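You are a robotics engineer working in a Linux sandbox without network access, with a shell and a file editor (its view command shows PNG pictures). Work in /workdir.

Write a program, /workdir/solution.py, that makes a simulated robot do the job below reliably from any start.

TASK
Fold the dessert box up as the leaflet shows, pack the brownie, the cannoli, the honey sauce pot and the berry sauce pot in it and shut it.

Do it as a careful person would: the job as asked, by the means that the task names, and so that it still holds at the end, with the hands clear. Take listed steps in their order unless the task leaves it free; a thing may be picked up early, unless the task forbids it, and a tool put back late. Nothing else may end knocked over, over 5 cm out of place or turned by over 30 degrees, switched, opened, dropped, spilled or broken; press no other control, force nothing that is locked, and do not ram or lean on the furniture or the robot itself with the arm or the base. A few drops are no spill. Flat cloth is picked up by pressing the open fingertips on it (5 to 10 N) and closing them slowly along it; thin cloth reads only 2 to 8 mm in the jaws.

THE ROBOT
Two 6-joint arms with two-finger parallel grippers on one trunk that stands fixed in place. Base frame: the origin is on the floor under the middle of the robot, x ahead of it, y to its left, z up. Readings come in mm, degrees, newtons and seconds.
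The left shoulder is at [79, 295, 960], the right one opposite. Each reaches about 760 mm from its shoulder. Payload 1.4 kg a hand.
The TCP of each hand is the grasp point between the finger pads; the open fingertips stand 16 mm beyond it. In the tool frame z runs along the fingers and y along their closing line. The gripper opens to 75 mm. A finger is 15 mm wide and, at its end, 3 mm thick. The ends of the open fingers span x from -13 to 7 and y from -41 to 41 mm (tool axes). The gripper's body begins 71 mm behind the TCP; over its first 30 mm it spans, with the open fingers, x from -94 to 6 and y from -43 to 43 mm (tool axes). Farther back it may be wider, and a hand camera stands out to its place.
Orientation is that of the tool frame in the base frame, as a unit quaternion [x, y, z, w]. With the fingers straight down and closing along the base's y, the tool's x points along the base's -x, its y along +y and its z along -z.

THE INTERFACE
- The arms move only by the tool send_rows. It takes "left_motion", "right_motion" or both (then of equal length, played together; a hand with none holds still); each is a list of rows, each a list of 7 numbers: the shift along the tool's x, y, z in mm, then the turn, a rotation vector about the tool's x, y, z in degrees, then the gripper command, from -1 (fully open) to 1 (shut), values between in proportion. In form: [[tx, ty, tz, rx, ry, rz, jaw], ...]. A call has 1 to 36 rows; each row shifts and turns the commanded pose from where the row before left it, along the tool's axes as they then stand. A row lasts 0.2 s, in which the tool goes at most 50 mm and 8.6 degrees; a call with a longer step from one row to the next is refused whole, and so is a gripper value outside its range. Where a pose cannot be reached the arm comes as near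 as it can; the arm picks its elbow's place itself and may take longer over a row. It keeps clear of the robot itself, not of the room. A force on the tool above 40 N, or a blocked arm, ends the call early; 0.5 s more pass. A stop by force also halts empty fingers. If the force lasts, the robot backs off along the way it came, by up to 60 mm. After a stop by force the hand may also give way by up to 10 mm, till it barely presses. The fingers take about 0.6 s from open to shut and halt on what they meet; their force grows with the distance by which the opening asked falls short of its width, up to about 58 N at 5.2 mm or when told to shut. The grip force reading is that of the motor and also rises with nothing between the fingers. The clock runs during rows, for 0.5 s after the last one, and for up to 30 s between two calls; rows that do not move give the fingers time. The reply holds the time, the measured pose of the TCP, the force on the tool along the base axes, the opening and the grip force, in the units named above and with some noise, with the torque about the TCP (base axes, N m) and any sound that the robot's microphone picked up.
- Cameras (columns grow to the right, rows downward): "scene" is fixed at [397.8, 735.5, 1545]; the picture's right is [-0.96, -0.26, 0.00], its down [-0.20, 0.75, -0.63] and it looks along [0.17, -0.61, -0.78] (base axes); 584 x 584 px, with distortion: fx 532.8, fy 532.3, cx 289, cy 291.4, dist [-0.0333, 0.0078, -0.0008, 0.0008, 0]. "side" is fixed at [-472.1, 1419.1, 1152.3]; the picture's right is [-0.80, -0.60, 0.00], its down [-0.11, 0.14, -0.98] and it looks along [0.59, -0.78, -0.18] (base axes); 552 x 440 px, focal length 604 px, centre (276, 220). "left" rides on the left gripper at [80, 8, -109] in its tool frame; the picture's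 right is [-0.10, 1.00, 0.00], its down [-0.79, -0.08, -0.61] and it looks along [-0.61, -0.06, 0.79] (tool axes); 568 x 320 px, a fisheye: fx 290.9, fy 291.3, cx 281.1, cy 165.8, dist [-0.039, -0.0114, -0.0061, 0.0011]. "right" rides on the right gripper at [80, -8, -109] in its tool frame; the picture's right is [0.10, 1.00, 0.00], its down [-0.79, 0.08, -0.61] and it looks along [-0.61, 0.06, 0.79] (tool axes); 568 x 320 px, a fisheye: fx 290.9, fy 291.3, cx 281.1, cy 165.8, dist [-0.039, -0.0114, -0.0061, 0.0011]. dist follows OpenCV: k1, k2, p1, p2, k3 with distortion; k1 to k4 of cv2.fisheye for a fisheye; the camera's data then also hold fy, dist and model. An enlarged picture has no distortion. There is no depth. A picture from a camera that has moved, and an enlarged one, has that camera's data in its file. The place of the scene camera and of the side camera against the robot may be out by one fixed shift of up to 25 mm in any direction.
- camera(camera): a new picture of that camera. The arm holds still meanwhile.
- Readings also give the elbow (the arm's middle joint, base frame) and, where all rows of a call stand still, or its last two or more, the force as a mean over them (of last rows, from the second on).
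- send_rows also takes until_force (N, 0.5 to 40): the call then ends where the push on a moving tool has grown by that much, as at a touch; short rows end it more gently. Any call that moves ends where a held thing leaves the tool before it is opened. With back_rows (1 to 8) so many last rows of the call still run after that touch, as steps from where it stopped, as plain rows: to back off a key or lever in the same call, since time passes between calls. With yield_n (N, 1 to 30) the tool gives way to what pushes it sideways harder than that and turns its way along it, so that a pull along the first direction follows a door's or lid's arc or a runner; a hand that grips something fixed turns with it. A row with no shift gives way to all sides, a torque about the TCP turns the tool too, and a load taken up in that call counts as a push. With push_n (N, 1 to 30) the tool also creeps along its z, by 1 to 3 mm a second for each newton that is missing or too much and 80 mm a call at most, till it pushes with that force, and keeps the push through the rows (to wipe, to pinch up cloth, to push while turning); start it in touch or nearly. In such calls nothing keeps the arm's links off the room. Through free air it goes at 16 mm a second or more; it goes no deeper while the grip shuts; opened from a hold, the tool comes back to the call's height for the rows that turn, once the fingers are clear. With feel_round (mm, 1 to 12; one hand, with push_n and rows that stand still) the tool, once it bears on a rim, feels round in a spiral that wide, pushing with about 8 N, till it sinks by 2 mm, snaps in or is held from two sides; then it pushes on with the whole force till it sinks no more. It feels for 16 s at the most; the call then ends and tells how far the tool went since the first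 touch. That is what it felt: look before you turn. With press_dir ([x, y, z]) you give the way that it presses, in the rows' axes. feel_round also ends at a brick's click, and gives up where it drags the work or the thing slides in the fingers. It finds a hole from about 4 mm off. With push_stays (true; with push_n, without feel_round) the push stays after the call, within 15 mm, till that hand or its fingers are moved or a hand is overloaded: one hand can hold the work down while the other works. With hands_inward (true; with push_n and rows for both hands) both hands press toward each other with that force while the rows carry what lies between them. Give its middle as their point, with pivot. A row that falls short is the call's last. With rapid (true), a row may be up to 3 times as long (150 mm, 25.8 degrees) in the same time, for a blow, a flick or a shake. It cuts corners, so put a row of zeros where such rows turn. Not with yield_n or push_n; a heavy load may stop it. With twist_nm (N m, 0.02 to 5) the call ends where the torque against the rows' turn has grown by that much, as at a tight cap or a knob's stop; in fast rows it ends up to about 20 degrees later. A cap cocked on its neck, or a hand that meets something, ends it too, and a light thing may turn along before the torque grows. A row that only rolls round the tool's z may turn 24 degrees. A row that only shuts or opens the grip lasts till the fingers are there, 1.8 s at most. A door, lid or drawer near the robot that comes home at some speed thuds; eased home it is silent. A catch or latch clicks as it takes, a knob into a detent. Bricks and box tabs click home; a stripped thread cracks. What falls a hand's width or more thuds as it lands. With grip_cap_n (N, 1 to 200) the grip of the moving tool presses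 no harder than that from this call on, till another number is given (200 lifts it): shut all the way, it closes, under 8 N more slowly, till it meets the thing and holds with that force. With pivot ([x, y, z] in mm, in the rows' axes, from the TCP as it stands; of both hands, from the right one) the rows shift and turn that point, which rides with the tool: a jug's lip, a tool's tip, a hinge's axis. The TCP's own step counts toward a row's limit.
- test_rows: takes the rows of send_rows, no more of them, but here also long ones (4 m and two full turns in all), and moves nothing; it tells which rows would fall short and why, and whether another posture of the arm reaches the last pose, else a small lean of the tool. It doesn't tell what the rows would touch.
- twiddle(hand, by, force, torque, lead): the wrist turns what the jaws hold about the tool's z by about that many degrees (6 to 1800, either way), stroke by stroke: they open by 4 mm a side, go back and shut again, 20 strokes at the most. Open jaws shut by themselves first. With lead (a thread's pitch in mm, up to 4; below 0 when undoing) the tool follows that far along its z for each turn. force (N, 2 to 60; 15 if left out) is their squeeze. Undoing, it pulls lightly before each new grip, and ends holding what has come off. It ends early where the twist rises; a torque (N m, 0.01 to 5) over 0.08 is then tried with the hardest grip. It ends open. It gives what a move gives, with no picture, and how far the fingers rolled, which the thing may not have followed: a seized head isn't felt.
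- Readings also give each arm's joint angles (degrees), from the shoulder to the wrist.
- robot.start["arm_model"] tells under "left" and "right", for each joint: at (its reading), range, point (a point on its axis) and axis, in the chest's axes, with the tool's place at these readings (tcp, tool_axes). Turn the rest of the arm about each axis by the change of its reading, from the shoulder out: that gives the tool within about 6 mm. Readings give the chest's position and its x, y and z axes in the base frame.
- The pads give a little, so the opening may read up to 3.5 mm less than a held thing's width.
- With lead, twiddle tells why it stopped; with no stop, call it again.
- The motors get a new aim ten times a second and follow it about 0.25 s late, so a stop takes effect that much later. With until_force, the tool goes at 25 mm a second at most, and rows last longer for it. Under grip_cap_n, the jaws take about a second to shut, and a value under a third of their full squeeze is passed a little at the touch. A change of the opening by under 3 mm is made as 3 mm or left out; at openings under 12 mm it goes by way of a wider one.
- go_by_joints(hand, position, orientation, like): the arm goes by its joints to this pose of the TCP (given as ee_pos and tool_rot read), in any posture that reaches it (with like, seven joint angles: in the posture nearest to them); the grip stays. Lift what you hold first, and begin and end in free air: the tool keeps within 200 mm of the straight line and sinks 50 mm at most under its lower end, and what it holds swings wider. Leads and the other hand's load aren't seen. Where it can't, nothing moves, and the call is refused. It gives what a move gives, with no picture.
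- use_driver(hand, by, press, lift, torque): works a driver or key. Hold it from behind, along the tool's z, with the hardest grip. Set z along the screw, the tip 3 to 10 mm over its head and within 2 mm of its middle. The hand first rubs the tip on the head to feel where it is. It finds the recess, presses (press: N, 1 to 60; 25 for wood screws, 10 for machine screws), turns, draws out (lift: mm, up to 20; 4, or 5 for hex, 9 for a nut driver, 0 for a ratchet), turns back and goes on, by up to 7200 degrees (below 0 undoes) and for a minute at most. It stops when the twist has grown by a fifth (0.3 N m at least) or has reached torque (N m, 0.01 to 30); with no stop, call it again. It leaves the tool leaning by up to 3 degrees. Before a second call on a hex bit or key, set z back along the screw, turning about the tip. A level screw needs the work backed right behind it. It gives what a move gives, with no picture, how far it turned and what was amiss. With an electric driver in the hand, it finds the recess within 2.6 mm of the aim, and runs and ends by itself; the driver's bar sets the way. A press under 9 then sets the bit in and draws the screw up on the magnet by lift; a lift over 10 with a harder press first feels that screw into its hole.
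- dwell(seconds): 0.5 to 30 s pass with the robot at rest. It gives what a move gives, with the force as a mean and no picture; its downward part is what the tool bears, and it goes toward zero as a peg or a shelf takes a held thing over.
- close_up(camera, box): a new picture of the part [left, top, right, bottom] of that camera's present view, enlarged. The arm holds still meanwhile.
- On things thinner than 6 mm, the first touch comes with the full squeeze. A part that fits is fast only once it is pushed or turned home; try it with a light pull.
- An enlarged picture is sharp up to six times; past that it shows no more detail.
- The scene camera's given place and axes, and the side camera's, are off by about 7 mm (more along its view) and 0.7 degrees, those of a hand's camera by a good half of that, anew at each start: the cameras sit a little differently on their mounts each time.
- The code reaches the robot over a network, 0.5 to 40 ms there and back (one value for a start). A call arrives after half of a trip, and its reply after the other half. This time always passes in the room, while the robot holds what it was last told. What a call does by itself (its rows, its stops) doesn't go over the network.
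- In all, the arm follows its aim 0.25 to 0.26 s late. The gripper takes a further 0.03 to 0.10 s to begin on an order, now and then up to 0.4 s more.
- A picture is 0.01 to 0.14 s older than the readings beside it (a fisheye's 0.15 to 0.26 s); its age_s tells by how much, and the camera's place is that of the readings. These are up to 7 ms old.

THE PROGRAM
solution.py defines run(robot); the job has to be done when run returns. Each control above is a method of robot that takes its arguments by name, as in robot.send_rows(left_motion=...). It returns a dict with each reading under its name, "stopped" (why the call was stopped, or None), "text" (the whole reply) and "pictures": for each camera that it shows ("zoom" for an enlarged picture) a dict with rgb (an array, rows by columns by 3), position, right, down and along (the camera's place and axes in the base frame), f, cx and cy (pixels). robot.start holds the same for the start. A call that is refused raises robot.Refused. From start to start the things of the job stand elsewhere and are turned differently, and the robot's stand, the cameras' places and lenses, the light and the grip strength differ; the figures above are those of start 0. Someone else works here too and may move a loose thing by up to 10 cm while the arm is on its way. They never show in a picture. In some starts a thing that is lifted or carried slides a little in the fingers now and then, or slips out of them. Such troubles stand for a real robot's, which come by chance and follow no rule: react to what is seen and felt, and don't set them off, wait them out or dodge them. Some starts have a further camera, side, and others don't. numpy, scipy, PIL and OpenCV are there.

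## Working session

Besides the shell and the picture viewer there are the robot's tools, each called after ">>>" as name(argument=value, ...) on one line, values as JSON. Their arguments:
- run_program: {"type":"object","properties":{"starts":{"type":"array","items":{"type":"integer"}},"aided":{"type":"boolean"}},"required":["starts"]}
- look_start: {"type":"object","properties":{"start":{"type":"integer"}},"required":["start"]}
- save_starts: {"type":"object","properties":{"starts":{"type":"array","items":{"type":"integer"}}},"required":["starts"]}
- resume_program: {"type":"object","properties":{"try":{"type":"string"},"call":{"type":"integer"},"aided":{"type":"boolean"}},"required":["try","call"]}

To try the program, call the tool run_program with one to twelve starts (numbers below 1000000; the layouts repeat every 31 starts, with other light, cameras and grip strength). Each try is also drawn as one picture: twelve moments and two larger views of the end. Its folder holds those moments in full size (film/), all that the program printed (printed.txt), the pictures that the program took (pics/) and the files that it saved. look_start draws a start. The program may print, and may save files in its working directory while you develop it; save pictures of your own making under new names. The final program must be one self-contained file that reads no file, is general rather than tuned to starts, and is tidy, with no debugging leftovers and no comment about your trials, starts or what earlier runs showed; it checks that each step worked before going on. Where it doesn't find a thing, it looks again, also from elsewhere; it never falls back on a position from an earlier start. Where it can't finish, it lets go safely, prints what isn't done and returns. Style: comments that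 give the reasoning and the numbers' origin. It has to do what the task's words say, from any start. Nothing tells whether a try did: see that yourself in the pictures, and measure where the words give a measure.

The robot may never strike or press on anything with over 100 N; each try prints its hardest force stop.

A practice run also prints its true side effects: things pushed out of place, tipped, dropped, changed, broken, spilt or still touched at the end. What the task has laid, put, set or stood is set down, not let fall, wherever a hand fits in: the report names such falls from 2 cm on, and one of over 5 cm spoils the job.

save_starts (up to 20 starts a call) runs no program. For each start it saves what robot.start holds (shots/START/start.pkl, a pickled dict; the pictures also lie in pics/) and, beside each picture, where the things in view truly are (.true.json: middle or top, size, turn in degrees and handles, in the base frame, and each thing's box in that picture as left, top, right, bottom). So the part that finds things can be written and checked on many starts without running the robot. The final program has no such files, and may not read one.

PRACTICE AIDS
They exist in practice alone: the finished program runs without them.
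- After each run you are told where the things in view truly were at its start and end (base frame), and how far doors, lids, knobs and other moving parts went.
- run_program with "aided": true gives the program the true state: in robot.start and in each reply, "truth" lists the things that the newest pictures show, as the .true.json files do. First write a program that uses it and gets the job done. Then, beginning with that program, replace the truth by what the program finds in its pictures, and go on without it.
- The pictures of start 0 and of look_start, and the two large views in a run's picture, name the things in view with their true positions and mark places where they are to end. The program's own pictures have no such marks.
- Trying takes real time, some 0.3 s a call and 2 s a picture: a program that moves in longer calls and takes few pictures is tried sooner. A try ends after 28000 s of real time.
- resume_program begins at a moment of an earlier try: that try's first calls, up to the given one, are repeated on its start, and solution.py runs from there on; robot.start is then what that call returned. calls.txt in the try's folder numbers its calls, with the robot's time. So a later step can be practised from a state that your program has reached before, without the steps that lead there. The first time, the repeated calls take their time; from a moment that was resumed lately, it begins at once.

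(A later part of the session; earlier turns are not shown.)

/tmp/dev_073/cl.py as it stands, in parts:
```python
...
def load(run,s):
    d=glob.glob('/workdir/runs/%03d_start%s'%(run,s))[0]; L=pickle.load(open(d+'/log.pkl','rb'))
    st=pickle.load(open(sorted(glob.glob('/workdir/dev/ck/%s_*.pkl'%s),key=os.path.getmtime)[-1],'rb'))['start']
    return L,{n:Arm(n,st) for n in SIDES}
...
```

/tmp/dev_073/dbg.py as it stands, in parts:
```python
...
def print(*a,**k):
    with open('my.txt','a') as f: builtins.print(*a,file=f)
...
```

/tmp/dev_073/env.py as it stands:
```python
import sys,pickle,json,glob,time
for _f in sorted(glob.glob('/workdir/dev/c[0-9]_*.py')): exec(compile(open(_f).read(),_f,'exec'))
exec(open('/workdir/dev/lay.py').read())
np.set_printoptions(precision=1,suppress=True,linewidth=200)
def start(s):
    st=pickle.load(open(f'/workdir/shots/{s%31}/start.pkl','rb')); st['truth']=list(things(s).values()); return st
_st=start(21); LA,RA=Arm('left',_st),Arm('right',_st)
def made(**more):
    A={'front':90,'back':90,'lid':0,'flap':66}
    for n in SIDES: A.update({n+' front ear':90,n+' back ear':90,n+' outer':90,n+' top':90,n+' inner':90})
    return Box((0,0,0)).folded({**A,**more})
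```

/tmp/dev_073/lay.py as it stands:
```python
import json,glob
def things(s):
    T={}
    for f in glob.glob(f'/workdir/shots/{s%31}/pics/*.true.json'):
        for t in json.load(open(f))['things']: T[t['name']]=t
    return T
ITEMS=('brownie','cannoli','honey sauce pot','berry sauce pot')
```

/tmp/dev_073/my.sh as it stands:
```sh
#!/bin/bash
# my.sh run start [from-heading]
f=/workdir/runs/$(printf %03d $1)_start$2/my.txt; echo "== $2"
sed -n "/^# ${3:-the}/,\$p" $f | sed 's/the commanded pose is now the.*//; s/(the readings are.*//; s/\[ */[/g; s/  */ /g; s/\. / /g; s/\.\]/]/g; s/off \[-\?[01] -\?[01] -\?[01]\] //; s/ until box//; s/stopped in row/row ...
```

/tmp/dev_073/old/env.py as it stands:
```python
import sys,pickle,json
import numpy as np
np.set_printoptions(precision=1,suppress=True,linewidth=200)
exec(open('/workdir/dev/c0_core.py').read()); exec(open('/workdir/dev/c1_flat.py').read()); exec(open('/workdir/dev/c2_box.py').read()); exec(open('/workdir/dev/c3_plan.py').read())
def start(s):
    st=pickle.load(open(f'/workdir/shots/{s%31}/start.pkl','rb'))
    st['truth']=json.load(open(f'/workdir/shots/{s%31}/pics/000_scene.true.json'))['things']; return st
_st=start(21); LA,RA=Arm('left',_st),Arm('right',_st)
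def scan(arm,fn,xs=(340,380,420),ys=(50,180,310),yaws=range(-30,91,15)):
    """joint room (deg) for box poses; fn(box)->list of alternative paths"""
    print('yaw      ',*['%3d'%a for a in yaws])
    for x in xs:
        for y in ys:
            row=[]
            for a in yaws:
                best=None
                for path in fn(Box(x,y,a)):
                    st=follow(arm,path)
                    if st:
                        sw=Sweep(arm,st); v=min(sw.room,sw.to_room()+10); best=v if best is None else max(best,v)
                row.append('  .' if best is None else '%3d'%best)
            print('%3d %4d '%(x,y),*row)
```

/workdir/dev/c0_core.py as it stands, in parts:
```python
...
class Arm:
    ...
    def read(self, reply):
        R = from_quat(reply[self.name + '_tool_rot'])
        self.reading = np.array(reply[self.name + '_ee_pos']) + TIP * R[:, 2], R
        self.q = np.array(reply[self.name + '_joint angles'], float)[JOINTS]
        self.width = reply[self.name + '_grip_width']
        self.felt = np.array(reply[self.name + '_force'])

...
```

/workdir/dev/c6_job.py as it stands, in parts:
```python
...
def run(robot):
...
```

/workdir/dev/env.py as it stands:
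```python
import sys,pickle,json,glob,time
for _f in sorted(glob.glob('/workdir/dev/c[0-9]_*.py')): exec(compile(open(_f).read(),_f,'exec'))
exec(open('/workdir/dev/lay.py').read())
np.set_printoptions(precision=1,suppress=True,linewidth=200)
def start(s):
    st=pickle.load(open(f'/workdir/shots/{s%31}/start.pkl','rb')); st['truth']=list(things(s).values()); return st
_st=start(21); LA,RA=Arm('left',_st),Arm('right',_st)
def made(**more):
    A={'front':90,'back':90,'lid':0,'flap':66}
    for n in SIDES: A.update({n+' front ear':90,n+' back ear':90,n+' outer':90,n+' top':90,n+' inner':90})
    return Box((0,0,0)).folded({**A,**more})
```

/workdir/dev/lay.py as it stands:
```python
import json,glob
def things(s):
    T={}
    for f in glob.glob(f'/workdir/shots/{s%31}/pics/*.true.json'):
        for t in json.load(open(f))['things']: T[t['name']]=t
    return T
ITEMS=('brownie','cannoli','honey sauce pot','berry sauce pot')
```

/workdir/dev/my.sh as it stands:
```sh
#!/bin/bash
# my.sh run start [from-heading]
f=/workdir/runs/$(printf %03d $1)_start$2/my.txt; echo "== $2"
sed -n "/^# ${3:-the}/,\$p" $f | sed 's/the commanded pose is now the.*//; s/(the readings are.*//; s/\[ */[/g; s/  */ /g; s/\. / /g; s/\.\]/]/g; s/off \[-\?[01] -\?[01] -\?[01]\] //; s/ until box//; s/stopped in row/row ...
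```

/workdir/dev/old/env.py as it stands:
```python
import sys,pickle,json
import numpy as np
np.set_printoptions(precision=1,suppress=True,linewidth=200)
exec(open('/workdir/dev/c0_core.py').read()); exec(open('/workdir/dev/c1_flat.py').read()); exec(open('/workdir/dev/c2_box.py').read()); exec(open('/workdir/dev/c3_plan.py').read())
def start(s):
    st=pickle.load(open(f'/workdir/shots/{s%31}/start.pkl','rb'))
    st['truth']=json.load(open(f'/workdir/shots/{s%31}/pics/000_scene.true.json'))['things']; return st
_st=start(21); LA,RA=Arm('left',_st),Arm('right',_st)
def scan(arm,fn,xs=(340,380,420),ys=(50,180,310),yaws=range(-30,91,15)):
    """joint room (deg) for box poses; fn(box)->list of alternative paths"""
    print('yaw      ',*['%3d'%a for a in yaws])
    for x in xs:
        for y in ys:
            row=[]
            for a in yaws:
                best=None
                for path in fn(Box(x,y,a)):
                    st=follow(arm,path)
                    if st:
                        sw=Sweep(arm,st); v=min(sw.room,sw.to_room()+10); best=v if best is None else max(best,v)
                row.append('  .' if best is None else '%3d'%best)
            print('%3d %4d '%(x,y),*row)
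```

```bash
cd /workdir; cat runs/074_start115/my.txt | head -30; cat > /tmp/sv.py <<'E'
exec(open('/workdir/dev/env.py').read())
for f in sorted(glob.glob('/workdir/runs/074_start115/see*.pkl')):
    d=pickle.load(open(f,'rb')); print(f[-10:],d['kind'],[v['name'] for v in d['views']],d['state']['box'][0])
E
python3 /tmp/sv.py; head -60 runs/074_start115/calls.txt | cut -c1-100 | awk '{printf "%s; ", $0}' | cut -c1-2500
```

```text
# finding the blank
trying again: the pictures of the blank disagree
trying again: the pictures of the blank disagree
trying again: the pictures of the blank disagree
trying again: the pictures of the blank disagree
trying again: the pictures of the blank disagree
trying again: the pictures of the blank disagree
STOPPED it did not take in 6 tries
see001.pkl survey ['left', 'left', 'left', 'left', 'left', 'left'] [448. 328.   6.]
see002.pkl survey ['left', 'left', 'left', 'left', 'left', 'left'] [448. 360.   6.]
see003.pkl survey ['left', 'left', 'left', 'left', 'left', 'left'] [448. 328.   6.]
see004.pkl survey ['left', 'left', 'left', 'left', 'left', 'left'] [448. 360.   6.]
see005.pkl survey ['left', 'left', 'left', 'left', 'left', 'left'] [448. 328.   6.]
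see006.pkl survey ['left', 'left', 'left', 'left', 'left', 'left'] [448. 360.   6.]
1 0.1 s camera; 2 0.1 s camera; 3 2.3 s send_rows; 4 2.3 s camera; 5 9.1 s send_rows; 6 9.2 s camera; 7 14.4 s send_rows; 8 16.9 s send_rows; 9 16.9 s camera; 10 19.3 s send_rows; 11 19.3 s camera; 12 22.3 s send_rows; 13 22.4 s camera; 14 26.3 s send_rows; 15 26.3 s camera; 16 29.7 s send_rows; 17 29.7 s camera; 18 33.2 s send_rows; 19 33.2 s camera; 20 37.0 s send_rows; 21 37.1 s close_up; 22 37.1 s close_up; 23 37.9 s send_rows; 24 37.9 s camera; 25 38.0 s camera; 26 39.1 s send_rows; 27 39.1 s camera; 28 46.0 s send_rows; 29 46.0 s camera; 30 51.7 s send_rows; 31 54.2 s send_rows; 32 54.2 s camera; 33 56.5 s send_rows; 34 56.5 s camera; 35 59.3 s send_rows; 36 59.4 s camera; 37 63.4 s send_rows; 38 63.4 s camera; 39 66.8 s send_rows; 40 66.9 s camera; 41 70.3 s send_rows; 42 70.4 s camera; 43 74.2 s send_rows; 44 74.3 s close_up; 45 74.3 s close_up; 46 75.0 s send_rows; 47 75.1 s camera; 48 75.1 s camera; 49 76.3 s send_rows; 50 76.3 s camera; 51 83.2 s send_rows; 52 83.3 s camera; 53 88.5 s send_rows; 54 90.9 s send_rows; 55 90.9 s camera; 56 93.3 s send_rows; 57 93.3 s camera; 58 96.3 s send_rows; 59 96.3 s camera; 60 100.1 s send_rows; 
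```

```bash
cd /workdir; python3 dev/lg.py 74 121 436 470 r; echo; python3 dev/lg.py 74 122 432 442 r;  python3 dev/lg.py 74 99 492 503 r
```

```text
438 768 take:1786 R(-65,-101,64) e(25,6,31)/6 f(0,0,0) F(-8,0,9) w37 box(421,169,35)
439 769 take:1787 R(-66,-101,62) e(24,6,29)/5 f(0,0,0) F(-5,1,15) w37 
440 770 take:1787 R(-66,-101,62) e(24,6,29)/6 f(0,0,0) F(-5,0,16) w37 
441 770 take:1787 R(-67,-101,62) e(23,6,29)/6 f(0,0,0) F(-6,1,17) w37 
442 772 take:1788 R(-67,-91,59) e(24,16,26)/6 f(0,0,0) F(-1,2,14) w0 box(422,169,35)
443 775 let_go:382 R(-144,-104,80) e(-14,-5,-11)/2 f(0,0,0) F(6,1,-1) w0 
446 776 mark:2420 R(-145,-103,80) e(-14,-4,-11)/2 f(0,0,0) F(5,0,-2) w0 
447 778 travel:1141 R(-90,-100,81) e(-8,-1,-6)/1 f(0,0,0) F(-7,-1,0) w38 
450 780 take:1786 R(-75,-96,32) e(-4,1,-1)/0 f(0,0,0) F(-8,0,2) w38 box(433,180,41)
451 781 take:1787 R(-76,-96,31) e(-3,1,-2)/0 f(0,0,0) F(-7,1,2) w38 box(434,181,41)
452 783 take:1788 R(-72,-98,32) e(1,-1,-1)/0 f(0,0,0) F(-7,1,2) w0 
453 785 let_go:382 R(-113,-91,88) e(0,0,-3)/0 f(0,0,0) F(7,0,-1) w0 
456 787 mark:2420 R(-113,-91,88) e(0,0,-2)/0 f(0,0,0) F(7,1,-1) w0 
457 790 travel:1141 R(-64,-100,74) e(-4,-1,-5)/1 f(0,0,0) F(1,0,3) w38 
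460 792 take:1786 R(-86,-96,28) e(-2,1,-5)/1 f(0,0,0) F(-5,2,2) w38 box(452,220,57)
461 793 take:1787 R(-85,-96,30) e(-1,0,-3)/0 f(0,0,0) F(0,2,-3) w38 
462 795 take:1788 R(-84,-97,33) e(0,0,0)/0 f(0,0,0) F(-1,1,-2) w0 
463 797 let_go:382 R(-134,-84,78) e(-3,-1,-5)/0 f(0,0,0) F(6,-1,-2) w0 
466 801 mark:2420 R(-135,-84,78) e(-3,-1,-5)/0 f(0,0,0) F(6,-1,-2) w0 
467 804 travel:1141 R(-72,-99,77) e(-1,0,-2)/0 f(0,0,0) F(-8,4,0) w38 
470 806 take:1786 R(-25,-100,38) e(3,-2,5)/1 f(0,0,0) F(-11,3,2) w38 box(453,221,58)

434 732 take:1786 R(-86,-103,33) e(8,3,0)/1 f(0,0,0) F(-4,1,1) w37 box(492,78,23) F=91
435 732 take:1787 R(-92,-105,30) e(1,1,-3)/0 f(0,0,0) F(5,2,-4) w37 
436 734 take:1788 R(-94,-106,29) e(-1,0,-4)/0 f(0,0,0) F(5,2,-3) w0 
437 737 let_go:382 R(-139,-94,83) e(3,0,0)/0 f(0,0,0) F(7,1,-2) w0 
440 741 mark:2420 R(-140,-94,82) e(2,0,0)/0 f(0,0,0) F(5,-1,-2) w0 
441 743 travel:1141 R(-72,-99,83) e(0,2,-3)/0 f(0,0,0) F(-8,0,-1) w38 
492 856 take:1787 R(-69,-100,62) e(27,6,29)/7 f(0,0,0) F(-6,0,16) w37 
493 857 take:1787 R(-69,-99,61) e(27,7,28)/7 f(0,0,0) F(-2,0,16) w37 
494 858 take:1788 R(-124,-111,2) e(-29,-5,-31)/6 f(0,0,0) F(0,1,3) w0 box(416,128,33)
495 861 let_go:382 R(-157,-100,72) e(-13,-7,-11)/2 f(0,0,0) F(6,1,-2) w0 
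498 868 travel:1141 R(-65,-42,238) e(-6,-6,-4)/1 f(0,0,0) F(-10,-5,-6) w75 
502 873 mark:2420 R(-65,-42,238) e(-6,-6,-3)/1 f(0,0,0) F(-7,-4,-4) w75 
503 876 travel:1141 R(-71,-99,82) e(-3,1,-4)/1 f(0,0,0) F(7,2,-1) w38 
```

```bash
cd /workdir; for s in 102 117 118 123 100 120; do W=130 dev/my.sh 74 $s "the left wing" | grep -v spot; done
```

```text
== 102
# the left wing
 47 arrange (368,109,14) off(-1,-2,0) 
 48 attempt (362,104,17) off(-6,-6,3) lw=29 h1 call 452 t769
 site (410,110,16) 15/25 n5
 49 arrange (407,112,18) off(-3,2,2) 
 50 attempt (407,111,18) off(1,-1,0) lw=97 h1 call 477 t811
# the right wing
 site (435,110,-20) 16/48 n2
 51 release (409,112,20) off(2,1,1) 
 53 release (432,109,-18) off(-2,0,2) 
 55 arrange (433,99,-19) off(-2,-11,0) 
 56 attempt (432,99,-19) off(0,1,0) rw=98 call 523 t881
# lowering the lid
 57 release (436,85,-24) off(4,-14,-5) 
 59 attempt (436,85,-24) off(0,0,0) lid=39 call 539 t912
# shutting the lid
 61 attempt (428,89,-28) off(-8,4,-4) lid=58 tuck=69 lw=103 rw=90[102] call 563 t952
 [shut_lid -4]
 62 approach (428,90,-27) off(0,1,0) rw=108[102] 
 63 attempt (415,101,-29) off(-13,12,-1) lid=91 tuck=90 lw=86[102] rw=92[102] h1 lead0 call 592 t995
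DONE
== 117
# the left wing
 51 arrange (398,52,21) off(-1,2,0) 
 52 attempt (397,49,22) off(-1,-3,1) lw=97 h1 call 500 t840
# the right wing
 site (435,110,-20) 16/99 n2
 53 release (401,53,22) off(4,5,0) 
 55 release (430,104,-18) off(-5,-5,1) rw=5 
trying again: the pinch on the front wall is 0 mm wide
 57 attempt (423,80,-23) off(-7,-24,-4) rw=2 call 529 t878
 59 arrange (433,67,-18) off(10,-13,4) 
 !! 542 travel row 2 (left hand): the force on the tool passed its limit at 42 N 
 60 attempt (433,68,-18) off(0,0,0) rw=0 call 545 t891
 site (435,110,-20) 14/99 n1
 61 arrange (435,83,-19) off(1,-26,1) 
 62 attempt (432,89,-21) off(-3,6,-2) rw=32 call 568 t926
 site (435,130,-20) 11/119 n1
 63 arrange (438,107,-19) off(3,-23,0) 
 64 attempt (441,113,-19) off(3,6,0) rw=103 call 589 t964
# lowering the lid
 65 release (454,105,-21) off(13,-8,-3) 
 67 attempt (452,107,-21) off(-1,2,0) lid=42 call 606 t995
# shutting the lid
 69 attempt (443,115,-24) off(-9,8,-3) lid=91 tuck=90 rw=102 h2 lead1 call 637 t1044
DONE
== 118
# the left wing
 54 approach (400,51,15) off(0,0,0) rw=20[0] 
 55 arrange (399,51,15) off(0,1,0) rw=24[0] 
 56 attempt (388,47,19) off(-11,-4,4) lw=30 rw=2 h1 call 505 t860
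 57 attempt (391,44,17) off(3,-3,-2) lw=98 h1 call 525 t892
# the right wing
 site (435,110,-20) 17/127 n2
 58 release (393,46,18) off(1,2,1) 
 60 release (435,108,-19) off(0,-2,1) tuck=64[76] 
 61 approach (436,106,-19) off(1,-2,0) tuck=75 
 62 arrange (439,95,-18) off(4,-15,1) 
 63 attempt (438,94,-19) off(-1,0,0) rw=98 h1 call 575 t966
# lowering the lid
 64 release (441,80,-21) off(3,-14,-2) 
 66 attempt (441,82,-21) off(0,2,0) lid=43 call 590 t996
# shutting the lid
 68 attempt (439,83,-25) off(-2,1,-4) lid=52 tuck=73 lw=101 h1 call 620 t1043
 !! 635 shut_lid row 4 (left hand): the arm was blocked (hand on something outside); 
 !! 636 shut_lid row 6 (left hand): the arm was blocked (hand on something outside); 
 !! 637 shut_lid row 6 (left hand): the arm was blocked (hand on something outside); 
 !! 638 shut_lid row 6 (left hand): the arm was blocked (hand on something outside); 
 !! 643 shut_lid row 8 (left hand): the arm was blocked (hand on something outside); 
 !! 644 shut_lid row 4 (left hand): the arm was blocked (hand on something outside); 
 !! 645 shut_lid row 4 (left hand): the arm was blocked (hand on something outside); 
 !! 646 shut_lid row 4 (left hand): the arm was blocked (hand on something outside); 
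 !! 647 shut_lid row 4 (left hand): the arm was blocked (hand on something outside); 
 70 attempt (447,106,-48) off(7,23,-22) lid=22 tuck=59 WIDE lead4 call 652 t1099
 72 attempt (441,115,-50) off(-5,9,-2) lid=92 tuck=85 lw=76[102] rw=92[102] call 679 t1141
DONE
== 123
# the left wing
 65 arrange (382,107,22) off(-1,-1,1) 
 66 attempt (372,102,26) off(-9,-4,4) lw=31 h1 call 601 t1023
 site (410,110,16) 20/33 n7
 67 arrange (410,109,17) off(0,0,2) 
 68 attempt (415,105,15) off(5,-4,-2) lw=98 call 623 t1060
# the right wing
 site (435,110,-20) 17/35 n2
 69 release (419,105,15) off(4,-1,0) lw=91[102] 
 70 approach (416,106,16) off(-4,1,0) tuck=59 
 71 release (439,115,-18) off(4,5,1) lw=102 
 73 arrange (446,99,-16) off(11,-10,3) 
 !! 654 travel row 4 (left hand): the force on the tool passed its limit at 42 N 
 74 attempt (448,99,-15) off(2,0,1) rw=1 call 658 t1107
 75 attempt (451,99,-13) off(4,-1,2) rw=99 call 675 t1136
# lowering the lid
 76 release (460,92,-17) off(8,-7,-4) 
 78 attempt (464,91,-17) off(4,-1,0) lid=39 call 692 t1167
# shutting the lid
 [shut_lid -2]
 !! 713 shut_lid row 3 (left hand): the force on the tool passed its limit at 40 N 
 80 attempt (466,105,-21) off(3,14,-4) lid=41 tuck=71 h1 call 723 t1210
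 [shut_lid -4]
 82 attempt (461,110,-27) off(-5,5,-6) lid=57 tuck=66 lw=107 rw=93[102] call 747 t1246
 84 attempt (462,115,-34) off(1,5,-7) lid=92 tuck=85 lw=112[102?] rw=106 h2 lead4 call 778 t1293
DONE
== 100
# the left wing
 48 arrange (418,81,4) off(-1,0,0) 
 49 attempt (406,79,8) off(-12,-2,4) lw=30 h1 call 466 t793
 50 attempt (411,74,6) off(5,-5,-3) lw=101 call 481 t820
# the right wing
 51 release (410,74,6) off(-1,0,1) 
trying again: the pinch on the front wall is 0 mm wide
 53 attempt (414,46,2) off(4,-28,-4) rw=3 h1 call 502 t851
 site (435,110,-20) 17/76 n2
 55 release (432,109,-19) off(-3,-1,0) tuck=74 
 57 arrange (441,95,-17) off(7,-14,2) 
 58 attempt (441,96,-18) off(0,1,0) rw=100 h1 call 546 t917
# lowering the lid
 59 release (446,86,-21) off(5,-10,-3) 
 61 attempt (446,86,-21) off(0,0,0) lid=15 call 562 t948
 63 attempt (446,86,-21) off(0,0,0) lid=16 call 572 t965
 site (420,110,-20) 12/76 n1
 65 release (437,108,-22) off(17,-1,-3) 
 67 attempt (437,109,-22) off(0,1,0) lid=16 call 598 t1007
 site (420,90,-14) 12/65 n1
 69 release (433,87,-15) off(14,-3,-2) 
 71 attempt (433,88,-15) off(0,1,0) lid=16 call 624 t1050
 site (420,130,-14) 12/84 n1
 73 release (427,120,-18) off(8,-10,-4) 
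 75 attempt (427,121,-18) off(0,1,0) lid=16 call 650 t1093
 site (405,90,-20) 12/61 n1
 77 release (426,84,-19) off(21,-6,1) 
 79 attempt (426,85,-19) off(0,1,0) lid=16 call 676 t1135
STOPPED it did not take in 6 tries
== 120
# the left wing
 53 arrange (425,78,2) off(1,2,1) 
 54 attempt (416,81,8) off(-9,3,6) lw=30 h1 call 496 t814
 55 attempt (421,79,5) off(5,-2,-3) lw=100 h1 call 516 t845
# the right wing
 56 release (422,81,6) off(1,1,1) rw=20[0] 
 58 arrange (441,40,7) off(21,-39,2) rw=5 h1 WIDE 
 !! 545 fold_wing row 3 (left hand): the held thing left the tool; 
trying again: the box has slipped out of the hand
 59 attempt (352,-75,-1) off(-90,-116,-9) ERR(-62,-124,-10) lid=19[2] rw=40[25] h2 WIDE lead0 call 566 t938
 site (435,110,-20) 10/143 n27
 60 approach (369,-70,9) off(17,5,11) ERR(-45,-119,0) lid=38[2] rw=40[25] WIDE lead-0
trying again: the box has been moved
 61 attempt (368,-66,9) off(-1,4,0) ERR(-46,-114,0) lid=52[2] rw=35[25] h2 WIDE lead-1 call 582 t980
 site (435,110,-20) -9/138 n60
 [bring -4]
 62 approach (353,-97,6) off(-15,-31,-3) ERR(-64,-6,0) lid=55[2] tuck=57 lw=93[102] WIDE lead0
trying again: the box has been moved
 63 attempt (287,-171,0) off(-66,-74,-6) ERR(-136,-80,-6) lid=35[2] tuck=69[60] lw=74[102] rw=35[25] h2 WIDE lead-0 call 598 t1027
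 site (435,110,-20) -8/143 n60
 [bring -33]
trying again: no posture keeps clear
 64 attempt (285,-187,1) off(-2,-17,2) ERR(-138,-97,-4) lid=33[2] lw=68[102] rw=15[25] h2 WIDE lead2 call 610 t1063
 site (435,110,-20) -5/143 n60
 [bring -33]
trying again: no posture keeps clear
 65 attempt (286,-189,2) off(1,-2,1) ERR(-137,-99,-3) lid=37[2] lw=67[102] rw=15[25] h2 WIDE lead0 call 621 t1097
 site (435,110,-20) -6/143 n60
 [bring -4]
 66 approach (287,-176,3) off(1,13,1) ERR(-137,-86,-2) lid=32[2] WIDE lead-1
trying again: the pinch on the front wall is 0 mm wide
 67 attempt (363,-123,7) off(78,66,5) ERR(-60,-33,2) lid=55[2] lw=84[102] rw=15[25] h2 WIDE lead-1 call 640 t1155
STOPPED it did not take in 6 tries
```

```bash
cd /workdir; python3 dev/lg.py 74 99 516 532 l -x; echo; python3 dev/lg.py 74 99 560 576 l -x; echo;  python3 dev/lg.py 74 121 498 514 l -x
```

```text
516 891 fold_wing:2263 L(63,118,118) e(-8,-2,-2)/1 f(-3,-1,0) F(5,2,-1) w66 box(415,134,34) t1 lw=13
517 893 fold_wing:2263 L(50,112,120) e(-8,-5,0)/2 f(-1,-3,0) F(6,1,-2) w66  lw=44
518 894 fold_wing:2263 L(44,103,133) e(1,-5,8)/1 f(1,-4,-2) F(6,0,-3) w66  lw=57
519 895 fold_wing:2263 L(48,102,132) e(10,3,2)/2 f(4,-6,-3) F(-4,4,-1) w66 box(416,133,34) t1
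520 897 fold_wing:2263 L(60,86,136) e(22,-2,9)/5 f(3,-5,-2) F(-4,2,0) w60 box(416,133,33) lid=8 lw=31
521 898 fold_wing:2263 L(66,74,120) e(17,3,0)/3 f(1,-1,-1) F(-3,3,2) w32  lw=28
522 900 fold_wing:2264 L(75,71,107) e(2,3,-4)/0 f(0,0,0) F(-5,2,1) w0 box(416,133,34) lid=3
523 901 fold_wing:2265 L(62,70,107) e(-2,4,-3)/1 f(-4,0,-1) F(9,1,-1) w0 box(412,133,36) lid=12
524 908 fold_wing:2266 L(61,70,106) e(-3,5,-4)/1 f(-4,0,-1) F(8,1,0) w0 
525 910 fold_wing:2267 L(45,141,111) e(-1,0,0)/0 f(0,0,0) F(-1,-2,-4) w70 box(408,131,38)
528 915 travel:1141 L(-35,202,231) e(0,1,1)/0 f(0,0,0) F(3,1,-5) w74  lid=2
532 917 mark:2420 L(-35,202,232) e(0,1,2)/0 f(0,0,0) F(1,1,-4) w74 

560 971 fold_wing:2263 L(42,118,116) e(-15,-4,-5)/4 f(-3,-1,0) F(6,2,-3) w66  lw=46
561 973 fold_wing:2263 L(34,113,115) e(-9,-6,-3)/2 f(0,-3,-1) F(6,2,-2) w66  lw=62
562 974 fold_wing:2263 L(30,107,120) e(0,-2,1)/0 f(2,-4,-1) F(5,1,-4) w66 box(439,111,16) lw=72
563 975 fold_wing:2263 L(32,98,131) e(8,0,9)/2 f(3,-5,0) F(0,1,-6) w66  lw=86
564 977 fold_wing:2263 L(50,96,122) e(26,10,3)/7 f(4,-5,-1) F(-5,2,2) w60 box(440,111,16)
565 978 fold_wing:2263 L(63,92,123) e(30,16,8)/7 f(1,-2,0) F(-6,8,5) w32 box(444,106,15) lw=45
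566 980 fold_wing:2264 L(65,83,106) e(9,7,-5)/3 f(0,0,0) F(-5,-1,0) w0 box(445,106,15) lid=5
567 980 fold_wing:2265 L(66,83,106) e(7,7,-5)/2 f(0,0,0) F(-6,0,2) w0 
568 987 fold_wing:2266 L(66,83,106) e(7,7,-5)/2 f(0,0,0) F(-4,-1,1) w0 
569 989 fold_wing:2267 L(39,144,109) e(-1,-1,-2)/0 f(0,0,0) F(-6,-3,1) w70 box(435,108,20)
572 994 travel:1141 L(-77,157,247) e(-2,0,2)/0 f(0,0,0) F(4,-1,2) w74 box(436,108,20) lid=2
576 996 mark:2420 L(-76,158,247) e(-1,0,2)/0 f(0,0,0) F(5,-2,2) w74 

500 858 travel:1141 L(93,172,148) e(-1,0,-2)/0 f(0,0,0) F(-5,-2,0) w66 box(408,109,9)
501 860 fold_wing:2261 L(106,119,121) e(-2,-1,0)/0 f(0,0,0) F(1,1,2) w66 
502 861 fold_wing:2263 L(44,117,117) e(-10,-5,-3)/2 f(-3,-1,0) F(7,3,-2) w66  lw=37
503 863 fold_wing:2263 L(37,113,117) e(-8,-6,-2)/2 f(-1,-2,0) F(5,3,0) w66 box(406,108,10) lw=52
504 864 fold_wing:2263 L(31,109,120) e(1,-1,2)/0 f(0,-3,0) F(6,3,-3) w66  lw=60
505 865 fold_wing:2263 L(30,106,121) e(9,5,0)/2 f(2,-4,0) F(-4,3,-1) w66 box(407,107,9) t1 lw=67
506 867 fold_wing:2263 L(22,86,128) e(3,-6,6)/2 f(1,-4,1) F(-5,0,0) w60 box(409,105,8) t1 lid=-0 lw=101
507 868 fold_wing:2263 L(41,85,115) e(10,9,-1)/2 f(1,1,1) F(-7,1,0) w32 box(410,105,7) t1 lid=-2 lw=108
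508 870 fold_wing:2264 L(61,89,113) e(7,11,2)/2 f(0,0,0) F(-5,2,2) w2 box(410,103,7) lid=2 lw=172
509 870 fold_wing:2265 L(62,89,112) e(5,11,1)/2 f(0,0,0) F(-6,3,3) w2 
510 877 fold_wing:2266 L(62,88,112) e(5,11,1)/2 f(0,0,0) F(-6,3,3) w2 
511 879 fold_wing:2267 L(13,152,110) e(-2,-3,-1)/0 f(0,0,0) F(-6,-4,1) w70 box(410,102,7) lw=102
514 881 mark:2420 L(13,152,110) e(-2,-3,0)/0 f(0,0,0) F(-6,-3,0) w70 
```

```bash
cd /workdir; python3 dev/lg.py 74 100 552 562 l; echo; python3 dev/lg.py 74 100 563 572 l | tail -8; echo; python3 dev/lg.py 74 102 530 539 l;  grep -n "def lower_parts" -A14 /tmp/dev_073/c4_paths.py; grep -n "def wing_parts" -A24 /tmp/dev_073/c4_paths.py
```

```text
552 932 travel:1141 L(59,0,236) e(-4,1,-2)/0 f(0,0,0) F(-1,1,2) w0 
555 933 lower_lid:2295 L(55,0,209) e(-1,1,-4)/1 f(0,0,0) F(8,0,3) w0 
556 934 lower_lid:2296 L(56,0,212) e(0,1,-1)/0 f(0,0,0) F(9,1,2) w0 
557 939 lower_lid:2297 L(-60,4,105) e(6,4,-2)/2 f(3,0,-3) F(0,1,3) w0  lid=13
558 944 lower_lid:2298 L(-60,5,104) e(5,4,-3)/2 f(3,0,-3) F(0,1,3) w0 
559 946 lower_lid:2299 L(-31,3,197) e(-2,3,-3)/1 f(0,0,0) F(0,0,-4) w0 
562 948 mark:2420 L(-32,3,197) e(-3,3,-3)/1 f(0,0,0) F(0,0,-4) w0 

563 950 travel:1141 L(16,0,227) e(-4,1,-6)/1 f(0,0,0) F(-6,2,-2) w0 
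566 952 lower_lid:2295 L(17,0,204) e(-1,0,-3)/0 f(0,0,0) F(0,1,2) w0 
567 956 lower_lid:2297 L(-61,4,106) e(4,3,-1)/0 f(3,0,-3) F(1,1,4) w0 
568 961 lower_lid:2298 L(-62,4,106) e(4,3,-1)/0 f(3,0,-3) F(0,0,3) w0 
569 964 lower_lid:2299 L(-30,4,198) e(-1,4,-3)/1 f(0,0,0) F(-1,0,-4) w0 
572 965 mark:2420 L(-30,4,198) e(-1,4,-2)/1 f(0,0,0) F(-1,0,-4) w0 

532 898 lower_lid:2295 L(58,2,208) e(-1,2,-6)/1 f(0,0,0) F(8,2,2) w0 
533 898 lower_lid:2296 L(59,-1,214) e(0,0,0)/0 f(0,0,0) F(8,0,2) w0 
534 903 lower_lid:2297 L(-57,0,107) e(8,0,0)/1 f(3,0,-3) F(-1,-1,5) w0 box(437,86,-24) lid=63 tk=75
535 908 lower_lid:2298 L(-57,-1,107) e(8,-1,0)/1 f(3,0,-3) F(0,0,4) w0 
536 911 lower_lid:2299 L(-30,-1,198) e(-1,-1,-2)/1 f(0,0,0) F(0,1,-5) w0  B=91 lid=37 tk=71
539 912 mark:2420 L(-30,-1,199) e(-1,-1,-1)/1 f(0,0,0) F(0,0,-4) w0 
231:def lower_parts(box, towards):
232-    """A fingertip at the root of the tuck flap brings the lid down to 68 degrees; it rests at 38.
233-    It pushes mostly towards the lid's hinge, which keeps it from sliding and the box in place."""
234-    def at(lid, flap, off=0, inward=0.0, onward=0.0):
235-        return box.pose(on_flap(box, lid, flap, 15, 4 + off), leaning(towards, 40), 0, None,
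236-                        rot(-Y, lid + 8) @ [-onward, 0, -inward])
237-    lid, flap = box.angles['lid'], box.angles['flap']
238-    way = [(14, 74, 0, 4, 1.5), (26, 74, 0, 4, 2), (38, 74, 0, 4, 2), (50, 72, 0, 3.5, 2), (60, 72, 0, 3, 2), (68, 72, 0, 3, 2)]
239-    return [[at(lid, flap, 40)], [at(lid, flap, 14)],
240-            [at(lid, flap), at(lid + 3, 70, 0, 3, 0.5)] + [at(*v) for v in way if v[0] > lid + 3],
241-            [at(60, 68, 0, 2, 1), at(48, 68, 0, 1, 0.5), at(42, 68, 8), at(35, 68, 30)]]
242-
243-
244-def back_stop(box, option, off=0, force=0.0, up=0):
245-    """The shut fingers stand behind the back wall, touching it at its middle."""
203:def wing_parts(box, arm, option):
204-    """The far finger brings a wing round to the front, and the jaws pinch it flat on the lid: it
205-    comes to rest at about 102. The lid gives forward by 12 degrees on the way, and is held
206-    forward in the pinch, which takes out its backward lean."""
207-    side, name, (tilt, aside) = arm.side, arm.name + ' wing', option
208-
209-    def at(wing, lid, gap, force=0.0, off=0, depth=42, height=58, turned=0.0, back=91, jaw=None):
210-        bent = box.folded({name: wing, 'lid': lid, 'back': back})
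211-        p = box.local(bent.on(name, [128 + height, side * (92 + depth), -off]))
212-        R = rot(Z, -side * turned * aside) @ rot(X, -side * tilt) @ astride(-X, 0, -side)
213-        return box.pose(p, R, gap, -X, force * (box.R.T @ bent.frame(name)[0] @ Z), jaw)
214-    now, lid = min(box.angles[name], 0), box.angles['lid']
215-    rest, held = 0.75 * lid, np.clip(-lid, 0, 12)
216-    behind = at(now, lid, 50, off=32, turned=1, back=box.angles['back'] - 3)
217-    return [[drawn_back(behind, 60)], [behind], [at(now, lid, 50, 1, 8, turned=1), at(20, rest + 11, 50, 2.2, 6, turned=1)],
218-            [at(45, rest + 13, 50, 3.5, 4, turned=1)], [at(70, rest + 8, 54, 4.5, 3, turned=0.5), at(95, rest, 54, 5, 2)],
219-            [at(115, rest - 2, 44, 5, 1, 38, 55), at(135, rest - 2, 32, 3, 0, 33, 52)],
220-            [at(155, rest, 20, 1, 0, 27, 48), at(178, rest, 6, 0, 0, 24, 46, jaw=0)],
221-            [at(178, held, 6, -0.4 * held, 0, 24, 46, jaw=0)],
222-            [at(150, 0, 45, 0, 0, 27, 46), at(120, 0, 65, 0, 0, 30, 46), at(100, 0, 70, 0, 8, 34, 46),
223-             at(95, 0, 70, 0, 55, 34, 46)]]
224-
225-
226-def on_flap(box, lid, flap, depth, off):
227-    """A point before the tuck flap's outer face, `depth` from its crease, in the box frame."""
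```

```bash
cd /workdir; cat dev/c1_box.py | sed -n 1,107p
```

```text
# ---------------------------------------------------------------- the box

# Box frame: origin on the table under the middle of the floor, x towards the lid, y to the left.
# All measures of the blank are taken from enlarged pictures of it.

def mirrored(half):
    return half + [(x, -y) for x, y in half[::-1]]


# Each panel: its parent, a point of its crease, the way it lies from there, its outline when flat.
PANELS = {'floor': (None, None, None, mirrored([(-64, 103), (64, 103)])),
          'front': ('floor', (-64, 0), -X, mirrored([(-129.5, 100), (-64, 100)])),
          'back': ('floor', (64, 0), X, mirrored([(64, 100), (128, 100)])),
          'lid': ('back', (128, 0), X, mirrored([(128, 92.5), (254, 92.5)])),
          'flap': ('lid', (254, 0), X, mirrored([(254, 88), (292, 88), (308, 81.3), (314.8, 65.3)]))}
for name, s in SIDES.items():
    ear = [(68, 100), (70.3, 160.8), (112.4, 160.8), (126.5, 135.6), (127.7, 100)]
    for key, parent, crease, outline in (
            ('front ear', 'front', 100, [(-x, y) for x, y in ear]), ('back ear', 'back', 100, ear),
            ('outer', 'floor', 103, [(-66, 103), (-66, 168), (66, 168), (66, 103)]),
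            ('top', name + ' outer', 168, [(-62, 168), (-62, 175), (62, 175), (62, 168)]),
            ('inner', name + ' top', 175, [(-61.4, 175), (-59.4, 239.4), (59.4, 239.4), (61.4, 175)]),
            ('wing', 'lid', 92, [(133, 92), (139.6, 111.9), (151.5, 125.7), (185.1, 148), (226.7, 148), (249, 92)])):
        PANELS[name + ' ' + key] = parent, (0, s * crease), s * Y, [(x, s * y) for x, y in outline]
UPPER = ['lid', 'flap', 'left wing', 'right wing']


def edge_points(line, step):
    """Evenly spread points along a line of corners, and the direction to the left of it at each."""
    points, normals = [], []
    for a, b in zip(np.array(line[:-1], float), np.array(line[1:], float)):
        n, t = max(1, int(np.linalg.norm(b - a) / step)), unit(b - a)
        points += [(*a + (b - a) * (i + 0.5) / n, CARD / 2) for i in range(n)]
        normals += [(-t[1], t[0], 0)] * n
    return np.array(points), np.array(normals)


EDGES = {name: edge_points(outline + outline[:1], 10) for name, (*_, outline) in PANELS.items()}


class Box:
    """The box: its place on the table and the angle of each crease (0 flat, 90 folded)."""

    def __init__(self, place, angles=None):
        self.place = np.array(place, float)     # x, y, yaw
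        self.p, self.R = np.array([*place[:2], TABLE]), rot(Z, place[2])
        self.angles = dict(angles or dict.fromkeys(PANELS, 0.0))
        self.frames = {'floor': (self.R, self.p)}

    def __call__(self, points):
        return np.asarray(points, float) @ self.R.T + self.p

    def local(self, points):
        return (np.asarray(points, float) - self.p) @ self.R

    def at(self, place):
        return Box(place, self.angles)

    def folded(self, angles):
        return Box(self.place, {**self.angles, **angles})

    def frame(self, name):
        """Turn and shift that take a point of the flat blank to its place on this panel."""
        if name not in self.frames:
            parent, crease, outward, _ = PANELS[name]
            R, t = self.frame(parent)
            crease, fold = np.array([*crease, CARD / 2]), rot(cross(outward, Z), self.angles[name])
            self.frames[name] = R @ fold, t + R @ (crease - fold @ crease)
        return self.frames[name]

    def outline(self):
        """The corners of all panels and points between them."""
        return np.vstack([self.on(name, EDGES[name][0]) for name in PANELS])

    def on(self, name, point):
        R, t = self.frame(name)
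        return np.asarray(point, float) @ R.T + t

    def pose(self, point, R, gap, finger=None, force=(0, 0, 0), jaw=None):
        """A step of a path, from the box frame: the point is that of the fingertip that lies
        towards `finger` (else the middle), which presses with `force`."""
        point, force = np.asarray(point, float), np.asarray(force, float)
        offset = np.zeros(3) if finger is None else R[:, 1] * np.sign(R[:, 1] @ finger) * gap / 2
        return (self(point - offset), self.R @ R, gap if jaw is None else jaw,
                np.r_[self.R @ force, self.R @ cross(offset, force)])

    def tip(self, arm, finger=None):
        """Where that fingertip is read to be, in the box frame."""
        p, R = arm.pose()
        side = 0 if finger is None else np.sign(R[:, 1] @ self.R @ finger)
        return self.local(p + side * R[:, 1] * arm.width / 2)

    def distance(self, points, names):
        """Distance of each point from the nearest of these panels."""
        best = np.full(len(points), np.inf)
        for name in names:
            R, t = self.frame(name)
            flat, a = (points - t) @ R, np.array(PANELS[name][3], float)
            edge, to = np.roll(a, -1, 0) - a, flat[:, None, :2] - a
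            along = np.clip((to * edge).sum(2) / (edge * edge).sum(1), 0, 1)
            beside = np.linalg.norm(to - along[..., None] * edge, axis=2).min(1)
            side = edge[:, 0] * to[..., 1] - edge[:, 1] * to[..., 0]
            beside[(side >= 0).all(1) | (side <= 0).all(1)] = 0
            best = np.minimum(best, np.hypot(beside, flat[:, 2] - CARD / 2) - CARD / 2)
        return best
```

```bash
cd /workdir; ls runs/074_start100/film; python3 - <<'E'
import pickle
L=pickle.load(open('/workdir/runs/074_start100/log.pkl','rb'))
print([(e['n'],round(e['t'])) for e in L if e['where'][0][0]=='lower_lid'])
for e in L:
    if e['n'] in (556,557): print(e['r'], e['wares'], e['angles'])
E
```

```text
00_0s.png
01_36s.png
02_77s.png
03_133s.png
04_189s.png
05_277s.png
06_383s.png
07_533s.png
08_695s.png
09_859s.png
10_1014s.png
11_1141s.png
[(555, 933), (556, 934), (557, 939), (558, 944), (559, 946), (566, 952), (567, 956), (568, 961), (569, 964), (590, 993), (591, 994), (592, 994), (593, 998), (594, 1003), (595, 1006), (616, 1036), (617, 1036), (618, 1037), (619, 1041), (620, 1046), (621, 1048), (642, 1078), (643, 1079), (644, 1080), (645, 1084), (646, 1088), (647, 1091), (668, 1120), (669, 1121), (670, 1122), (671, 1126), (672, 1130), (673, 1133)]
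{'stopped': None, 'time_s': 934.1, 'left_ee_pos': [485.6, 71.7, 961.0], 'left_tool_rot': [0.387, 0.861, -0.174, 0.28], 'left_force': [8.8, -1.9, 1.7], 'left_wrist_torque': [-0.04, 0.19, -0.03], 'left_grip_width': 0.0, 'left_grasp_force': 39.2, 'left_joint angles': [23.2, 25.4, 0.0, 82.6, 38.2, 70.3, -19.2], 'left_elbow': [181.9, 248.0, 1199.0], 'right_ee_pos': [264.4, -440.4, 961.1], 'right_tool_rot': [0.162, 0.987, 0.014, 0.009], 'right_force': [4.8, -1.7, 0.5], 'right_wrist_torque': [-0.11, -0.02, 0.03], 'right_grip_width': 74.9, 'right_grasp_force': 0.2, 'right_joint angles': [-33.2, 3.8, 0.0, 104.8, 71.0, 88.1, -14.6], 'right_elbow': [92.0, -320.9, 1223.0], "left joints allow a turn about the tool's z of": [100.0, -140.0], 'chest position': [0.1, -0.1, 960.0], 'chest axes': [[1.0, 0.0, 0.0], [0.0, 1.0, 0.0], [0.0, 0.0, 1.0]]} {'brownie': (483.0, 102.0, 753.0, 158.0, 0), 'cannoli': (455.0, 26.0, 754.0, -114.0, 0), 'honey sauce pot': (425.0, 123.0, 754.0, 144.0, 0), 'berry sauce pot': (398.0, 55.0, 754.0, -164.0, 0)} {'right front ear': 89.6, 'right top': 92.1, 'right outer': 89.6, 'right inner': 87.2, 'front': 90.3, 'right back ear': 89.6, 'back': 89.9, 'right wing': 102.2, 'left front ear': 89.6, 'left outer': 89.6, 'left top': 94.8, 'left inner': 84.6, 'left back ear': 89.6, 'lid': 0.3, 'left wing': 102.1, 'flap': 73.3}
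{'stopped': None, 'time_s': 939.1, 'left_ee_pos': [382.4, 117.6, 852.9], 'left_tool_rot': [0.392, 0.857, -0.161, 0.292], 'left_force': [0.2, 1.0, 3.3], 'left_wrist_torque': [-0.02, 0.13, -0.06], 'left_grip_width': 0.0, 'left_grasp_force': 39.4, 'left_joint angles': [23.6, 9.5, 0.0, 130.8, 4.6, 71.7, -19.8], 'left_elbow': [117.9, 274.2, 1219.9], 'right_ee_pos': [263.9, -440.2, 961.0], 'right_tool_rot': [0.162, 0.987, 0.014, 0.009], 'right_force': [3.5, -2.0, 0.6], 'right_wrist_torque': [-0.13, -0.06, 0.06], 'right_grip_width': 74.9, 'right_grasp_force': 0.1, 'right_joint angles': [-33.2, 3.8, 0.0, 104.9, 71.0, 88.1, -14.6], 'right_elbow': [91.1, -320.8, 1223.0], "left joints allow a turn about the tool's z of": [100.0, -140.0], 'chest position': [0.1, -0.1, 960.0], 'chest axes': [[1.0, 0.0, 0.0], [0.0, 1.0, 0.0], [0.0, 0.0, 1.0]]} {'brownie': (483.0, 103.0, 753.0, 158.0, 0), 'cannoli': (456.0, 26.0, 754.0, -114.0, 0), 'honey sauce pot': (425.0, 123.0, 754.0, 144.0, 0), 'berry sauce pot': (398.0, 55.0, 754.0, -164.0, 0)} {'right front ear': 89.6, 'right top': 92.1, 'right outer': 89.6, 'right inner': 87.2, 'front': 90.3, 'right back ear': 89.6, 'back': 89.9, 'right wing': 102.0, 'left front ear': 89.6, 'left outer': 89.6, 'left top': 94.8, 'left inner': 84.6, 'left back ear': 89.6, 'lid': 13.0, 'left wing': 102.0, 'flap': 73.7}
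```

```bash
cd /workdir; for s in 102 118 121 123; do echo == $s; python3 - $s <<'E'
import pickle,sys,subprocess
s=sys.argv[1]
L=pickle.load(open('/workdir/runs/074_start%s/log.pkl'%s,'rb'))
ns=[e['n'] for e in L if e['where'][0][0]=='shut_lid']
a=ns[0]; b=a
for n in ns:
    if n-b<=6: b=n
    else: break
print(subprocess.run(['python3','dev/lg.py','74',s,str(a+3),str(min(b,a+22)),'l','-x'],capture_output=True,text=True).stdout.replace('shut_lid:2',''))
E
done
```

```text
== 102
546 925 311 L(-60,-1,164) e(-1,-1,-4)/1 f(0,0,0) F(0,0,3) w55 
547 926 312 L(-59,0,166) e(0,-1,-2)/0 f(0,0,0) F(6,2,0) w55 
548 927 312 L(-58,2,167) e(1,1,0)/0 f(0,0,0) F(7,1,1) w55 
549 928 315 L(-50,-1,141) e(2,-1,-4)/0 f(2,0,-1) F(-1,1,4) w55  tk=84
550 930 315 L(-32,-1,134) e(11,1,4)/2 f(5,0,-2) F(-3,-1,5) w55 box(435,88,-25) lid=34 tk=109
551 932 315 L(-31,0,124) e(6,2,4)/1 f(7,0,-4) F(-14,1,6) w55 box(436,87,-26) t1 B=89 lid=40 tk=115
552 932 315 L(-34,-1,118) e(5,2,1)/0 f(7,0,-4) F(-7,2,8) w55  lid=43
553 934 315 L(-44,-1,95) e(3,2,-2)/0 f(7,0,-3) F(-7,2,8) w55  lid=55
554 935 315 L(-48,-1,81) e(3,2,-2)/0 f(8,0,-2) F(-6,1,6) w55 box(437,87,-26) lid=62
555 937 315 L(-50,-1,68) e(5,2,-2)/1 f(8,0,-2) F(-14,0,2) w55  lid=68
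556 939 317 L(-73,1,70) e(4,6,-6)/1 f(0,0,-3) F(-4,0,1) w75 box(435,88,-26) B=91 lid=72 tk=79
557 941 318 L(-76,0,52) e(-1,5,-1)/1 f(0,0,-14) F(0,2,22) w75 box(429,91,-27) lid=87 tk=49
558 946 319 L(-77,0,51) e(-2,5,-2)/1 f(0,0,-14) F(-1,2,22) w75 
559 948 320 L(-77,-1,108) e(-2,3,-5)/1 f(0,0,0) F(0,0,-3) w75 box(429,90,-27) lid=58 tk=65
560 950 321 L(-77,-2,109) e(-2,2,-4)/1 f(0,0,0) F(-1,1,-3) w75 

== 118
597 1009 travel:1141 L(-84,7,189) e(-1,3,-2)/2 f(0,0,0) F(6,0,1) w55 
598 1010 311 L(-69,5,152) e(-3,2,-5)/1 f(0,0,0) F(-1,0,2) w55 
599 1011 312 L(-68,2,153) e(-2,0,-4)/0 f(0,0,0) F(-5,-1,0) w55 
600 1012 312 L(-68,0,155) e(-1,-2,-2)/0 f(0,0,0) F(-1,-1,-4) w55 
601 1012 312 L(-67,2,157) e(-1,-1,1)/0 f(0,0,0) F(0,-1,-4) w55 
602 1014 315 L(-58,4,132) e(0,1,-5)/0 f(2,0,-1) F(-3,0,3) w56  tk=88
603 1015 315 L(-40,3,124) e(9,4,2)/2 f(5,0,-2) F(-3,0,4) w56 box(441,84,-22) lid=38 tk=112
604 1017 315 L(-40,1,110) e(1,5,-3)/1 f(7,0,-3) F(-14,-1,3) w56 box(442,85,-24) t2 B=89 lid=48 tk=115
605 1018 315 L(-40,2,110) e(3,6,0)/1 f(8,0,-3) F(-6,1,7) w56 
606 1019 315 L(-45,2,96) e(2,6,-1)/1 f(8,0,-3) F(-6,1,5) w56 box(442,85,-25) t2 lid=56
607 1020 315 L(-50,1,80) e(2,7,-2)/1 f(8,0,-2) F(-5,-1,6) w56 box(443,85,-25) t2 lid=64
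608 1022 315 L(-50,2,70) e(5,8,0)/2 f(8,0,-2) F(-13,-1,3) w56 box(444,85,-25) t1 lid=69
609 1024 317 L(-67,0,77) e(15,8,3)/4 f(0,0,-3) F(-3,1,4) w75 box(446,84,-26) B=91 lid=62 tk=99
610 1026 318 L(-65,0,73) e(21,9,23)/5 f(0,0,-14) F(-2,5,29) w75 
611 1031 319 L(-65,0,72) e(21,9,23)/5 f(0,0,-14) F(-2,5,29) w75 
612 1034 320 L(-81,-5,111) e(1,-1,-1)/1 f(0,0,0) F(0,1,-3) w74 box(440,83,-25) lid=50 tk=76
613 1035 321 L(-82,-5,111) e(0,-2,-1)/0 f(0,0,0) F(0,-1,-3) w74 

== 121
632 1088 311 L(-64,7,158) e(0,7,-6)/1 f(0,0,0) F(0,2,3) w55 
633 1089 312 L(-65,1,162) e(-1,0,-1)/0 f(0,0,0) F(5,2,1) w55 
634 1091 315 L(-54,0,136) e(1,-1,-4)/0 f(2,0,-1) F(0,0,5) w55 box(422,106,-23) tk=85
635 1092 315 L(-37,-2,127) e(10,0,2)/2 f(5,0,-2) F(-3,0,3) w55 box(421,108,-24) lid=37 tk=111
636 1094 315 L(-38,-1,116) e(4,1,0)/1 f(8,0,-3) F(-14,1,5) w56 box(423,107,-25) B=89 lid=44 tk=115
637 1095 315 L(-40,-2,114) e(4,1,1)/0 f(7,0,-3) F(-7,3,7) w56 box(424,107,-25)
638 1096 315 L(-46,0,97) e(4,4,1)/0 f(8,0,-2) F(-7,1,6) w56 box(425,107,-26) lid=53
639 1098 315 L(-50,0,83) e(4,4,0)/0 f(8,0,-2) F(-6,0,6) w56  lid=61
640 1099 315 L(-51,-2,68) e(6,5,-1)/1 f(8,1,-2) F(-12,-1,3) w56 box(426,108,-27) lid=68
641 1102 317 L(-77,-4,70) e(4,5,-5)/1 f(0,0,-3) F(-5,-1,2) w75 box(425,109,-27) B=91 lid=74 tk=73
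642 1103 318 L(-80,-4,55) e(-1,4,2)/1 f(0,0,-14) F(-4,1,24) w75 box(418,111,-27) lid=87 tk=48
643 1108 319 L(-80,-4,55) e(-1,4,2)/1 f(0,0,-14) F(-3,1,24) w75  tk=44
644 1111 320 L(-80,-6,110) e(-1,2,-3)/1 f(0,0,0) F(0,1,-4) w75  lid=58 tk=62
645 1112 321 L(-81,-6,110) e(-2,2,-3)/1 f(0,0,0) F(0,0,-4) w75 

== 123
699 1176 308 L(-30,1,203) e(2,4,3)/1 f(0,0,0) F(0,0,-3) w0 
700 1177 309 L(-26,-9,204) e(2,4,3)/1 f(0,0,0) F(0,-1,-2) w0 box(464,104,-19)
701 1181 travel:1141 L(-67,-8,201) e(1,5,-2)/2 f(0,0,0) F(6,0,0) w55 
702 1182 311 L(-56,-10,160) e(-1,3,-7)/2 f(0,0,0) F(0,1,3) w55 
703 1183 312 L(-55,-12,163) e(0,1,-3)/0 f(0,0,0) F(6,0,0) w55 
704 1184 312 L(-55,-14,168) e(0,-1,2)/0 f(0,0,0) F(1,0,-4) w55 
705 1185 315 L(-47,-14,142) e(-1,-1,-3)/0 f(2,0,-1) F(-2,0,3) w55 box(463,104,-20) tk=88
706 1186 315 L(-33,-14,132) e(7,0,2)/1 f(4,0,-2) F(-3,-2,4) w55 box(463,105,-20) lid=35 tk=113
707 1188 315 L(-35,-14,120) e(-1,-1,-1)/0 f(7,0,-4) F(-13,-1,5) w56 box(463,105,-20) t2 lid=44 tk=115
708 1189 315 L(-38,-15,115) e(-3,-1,-2)/0 f(7,0,-4) F(-6,0,7) w55 box(463,105,-20) t1 B=89
709 1191 315 L(-47,-15,95) e(-3,-1,-1)/0 f(8,0,-3) F(-7,-1,6) w56 box(464,105,-20) lid=56
710 1192 315 L(-51,-15,79) e(-4,-1,-3)/1 f(8,0,-2) F(-8,-1,6) w56  lid=64
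711 1193 315 L(-52,-15,67) e(-1,1,-3)/0 f(8,0,-2) F(-13,-1,1) w56 box(465,105,-20) lid=69
712 1196 317 L(-57,-13,84) e(22,6,11)/5 f(0,0,-3) F(-3,1,6) w75 box(469,105,-21) B=91 lid=51 tk=105
713 1197 318 L(-56,-16,81) e(27,3,32)/6 f(0,0,-14) F(-3,1,2) w75  lid=62 tk=100
```

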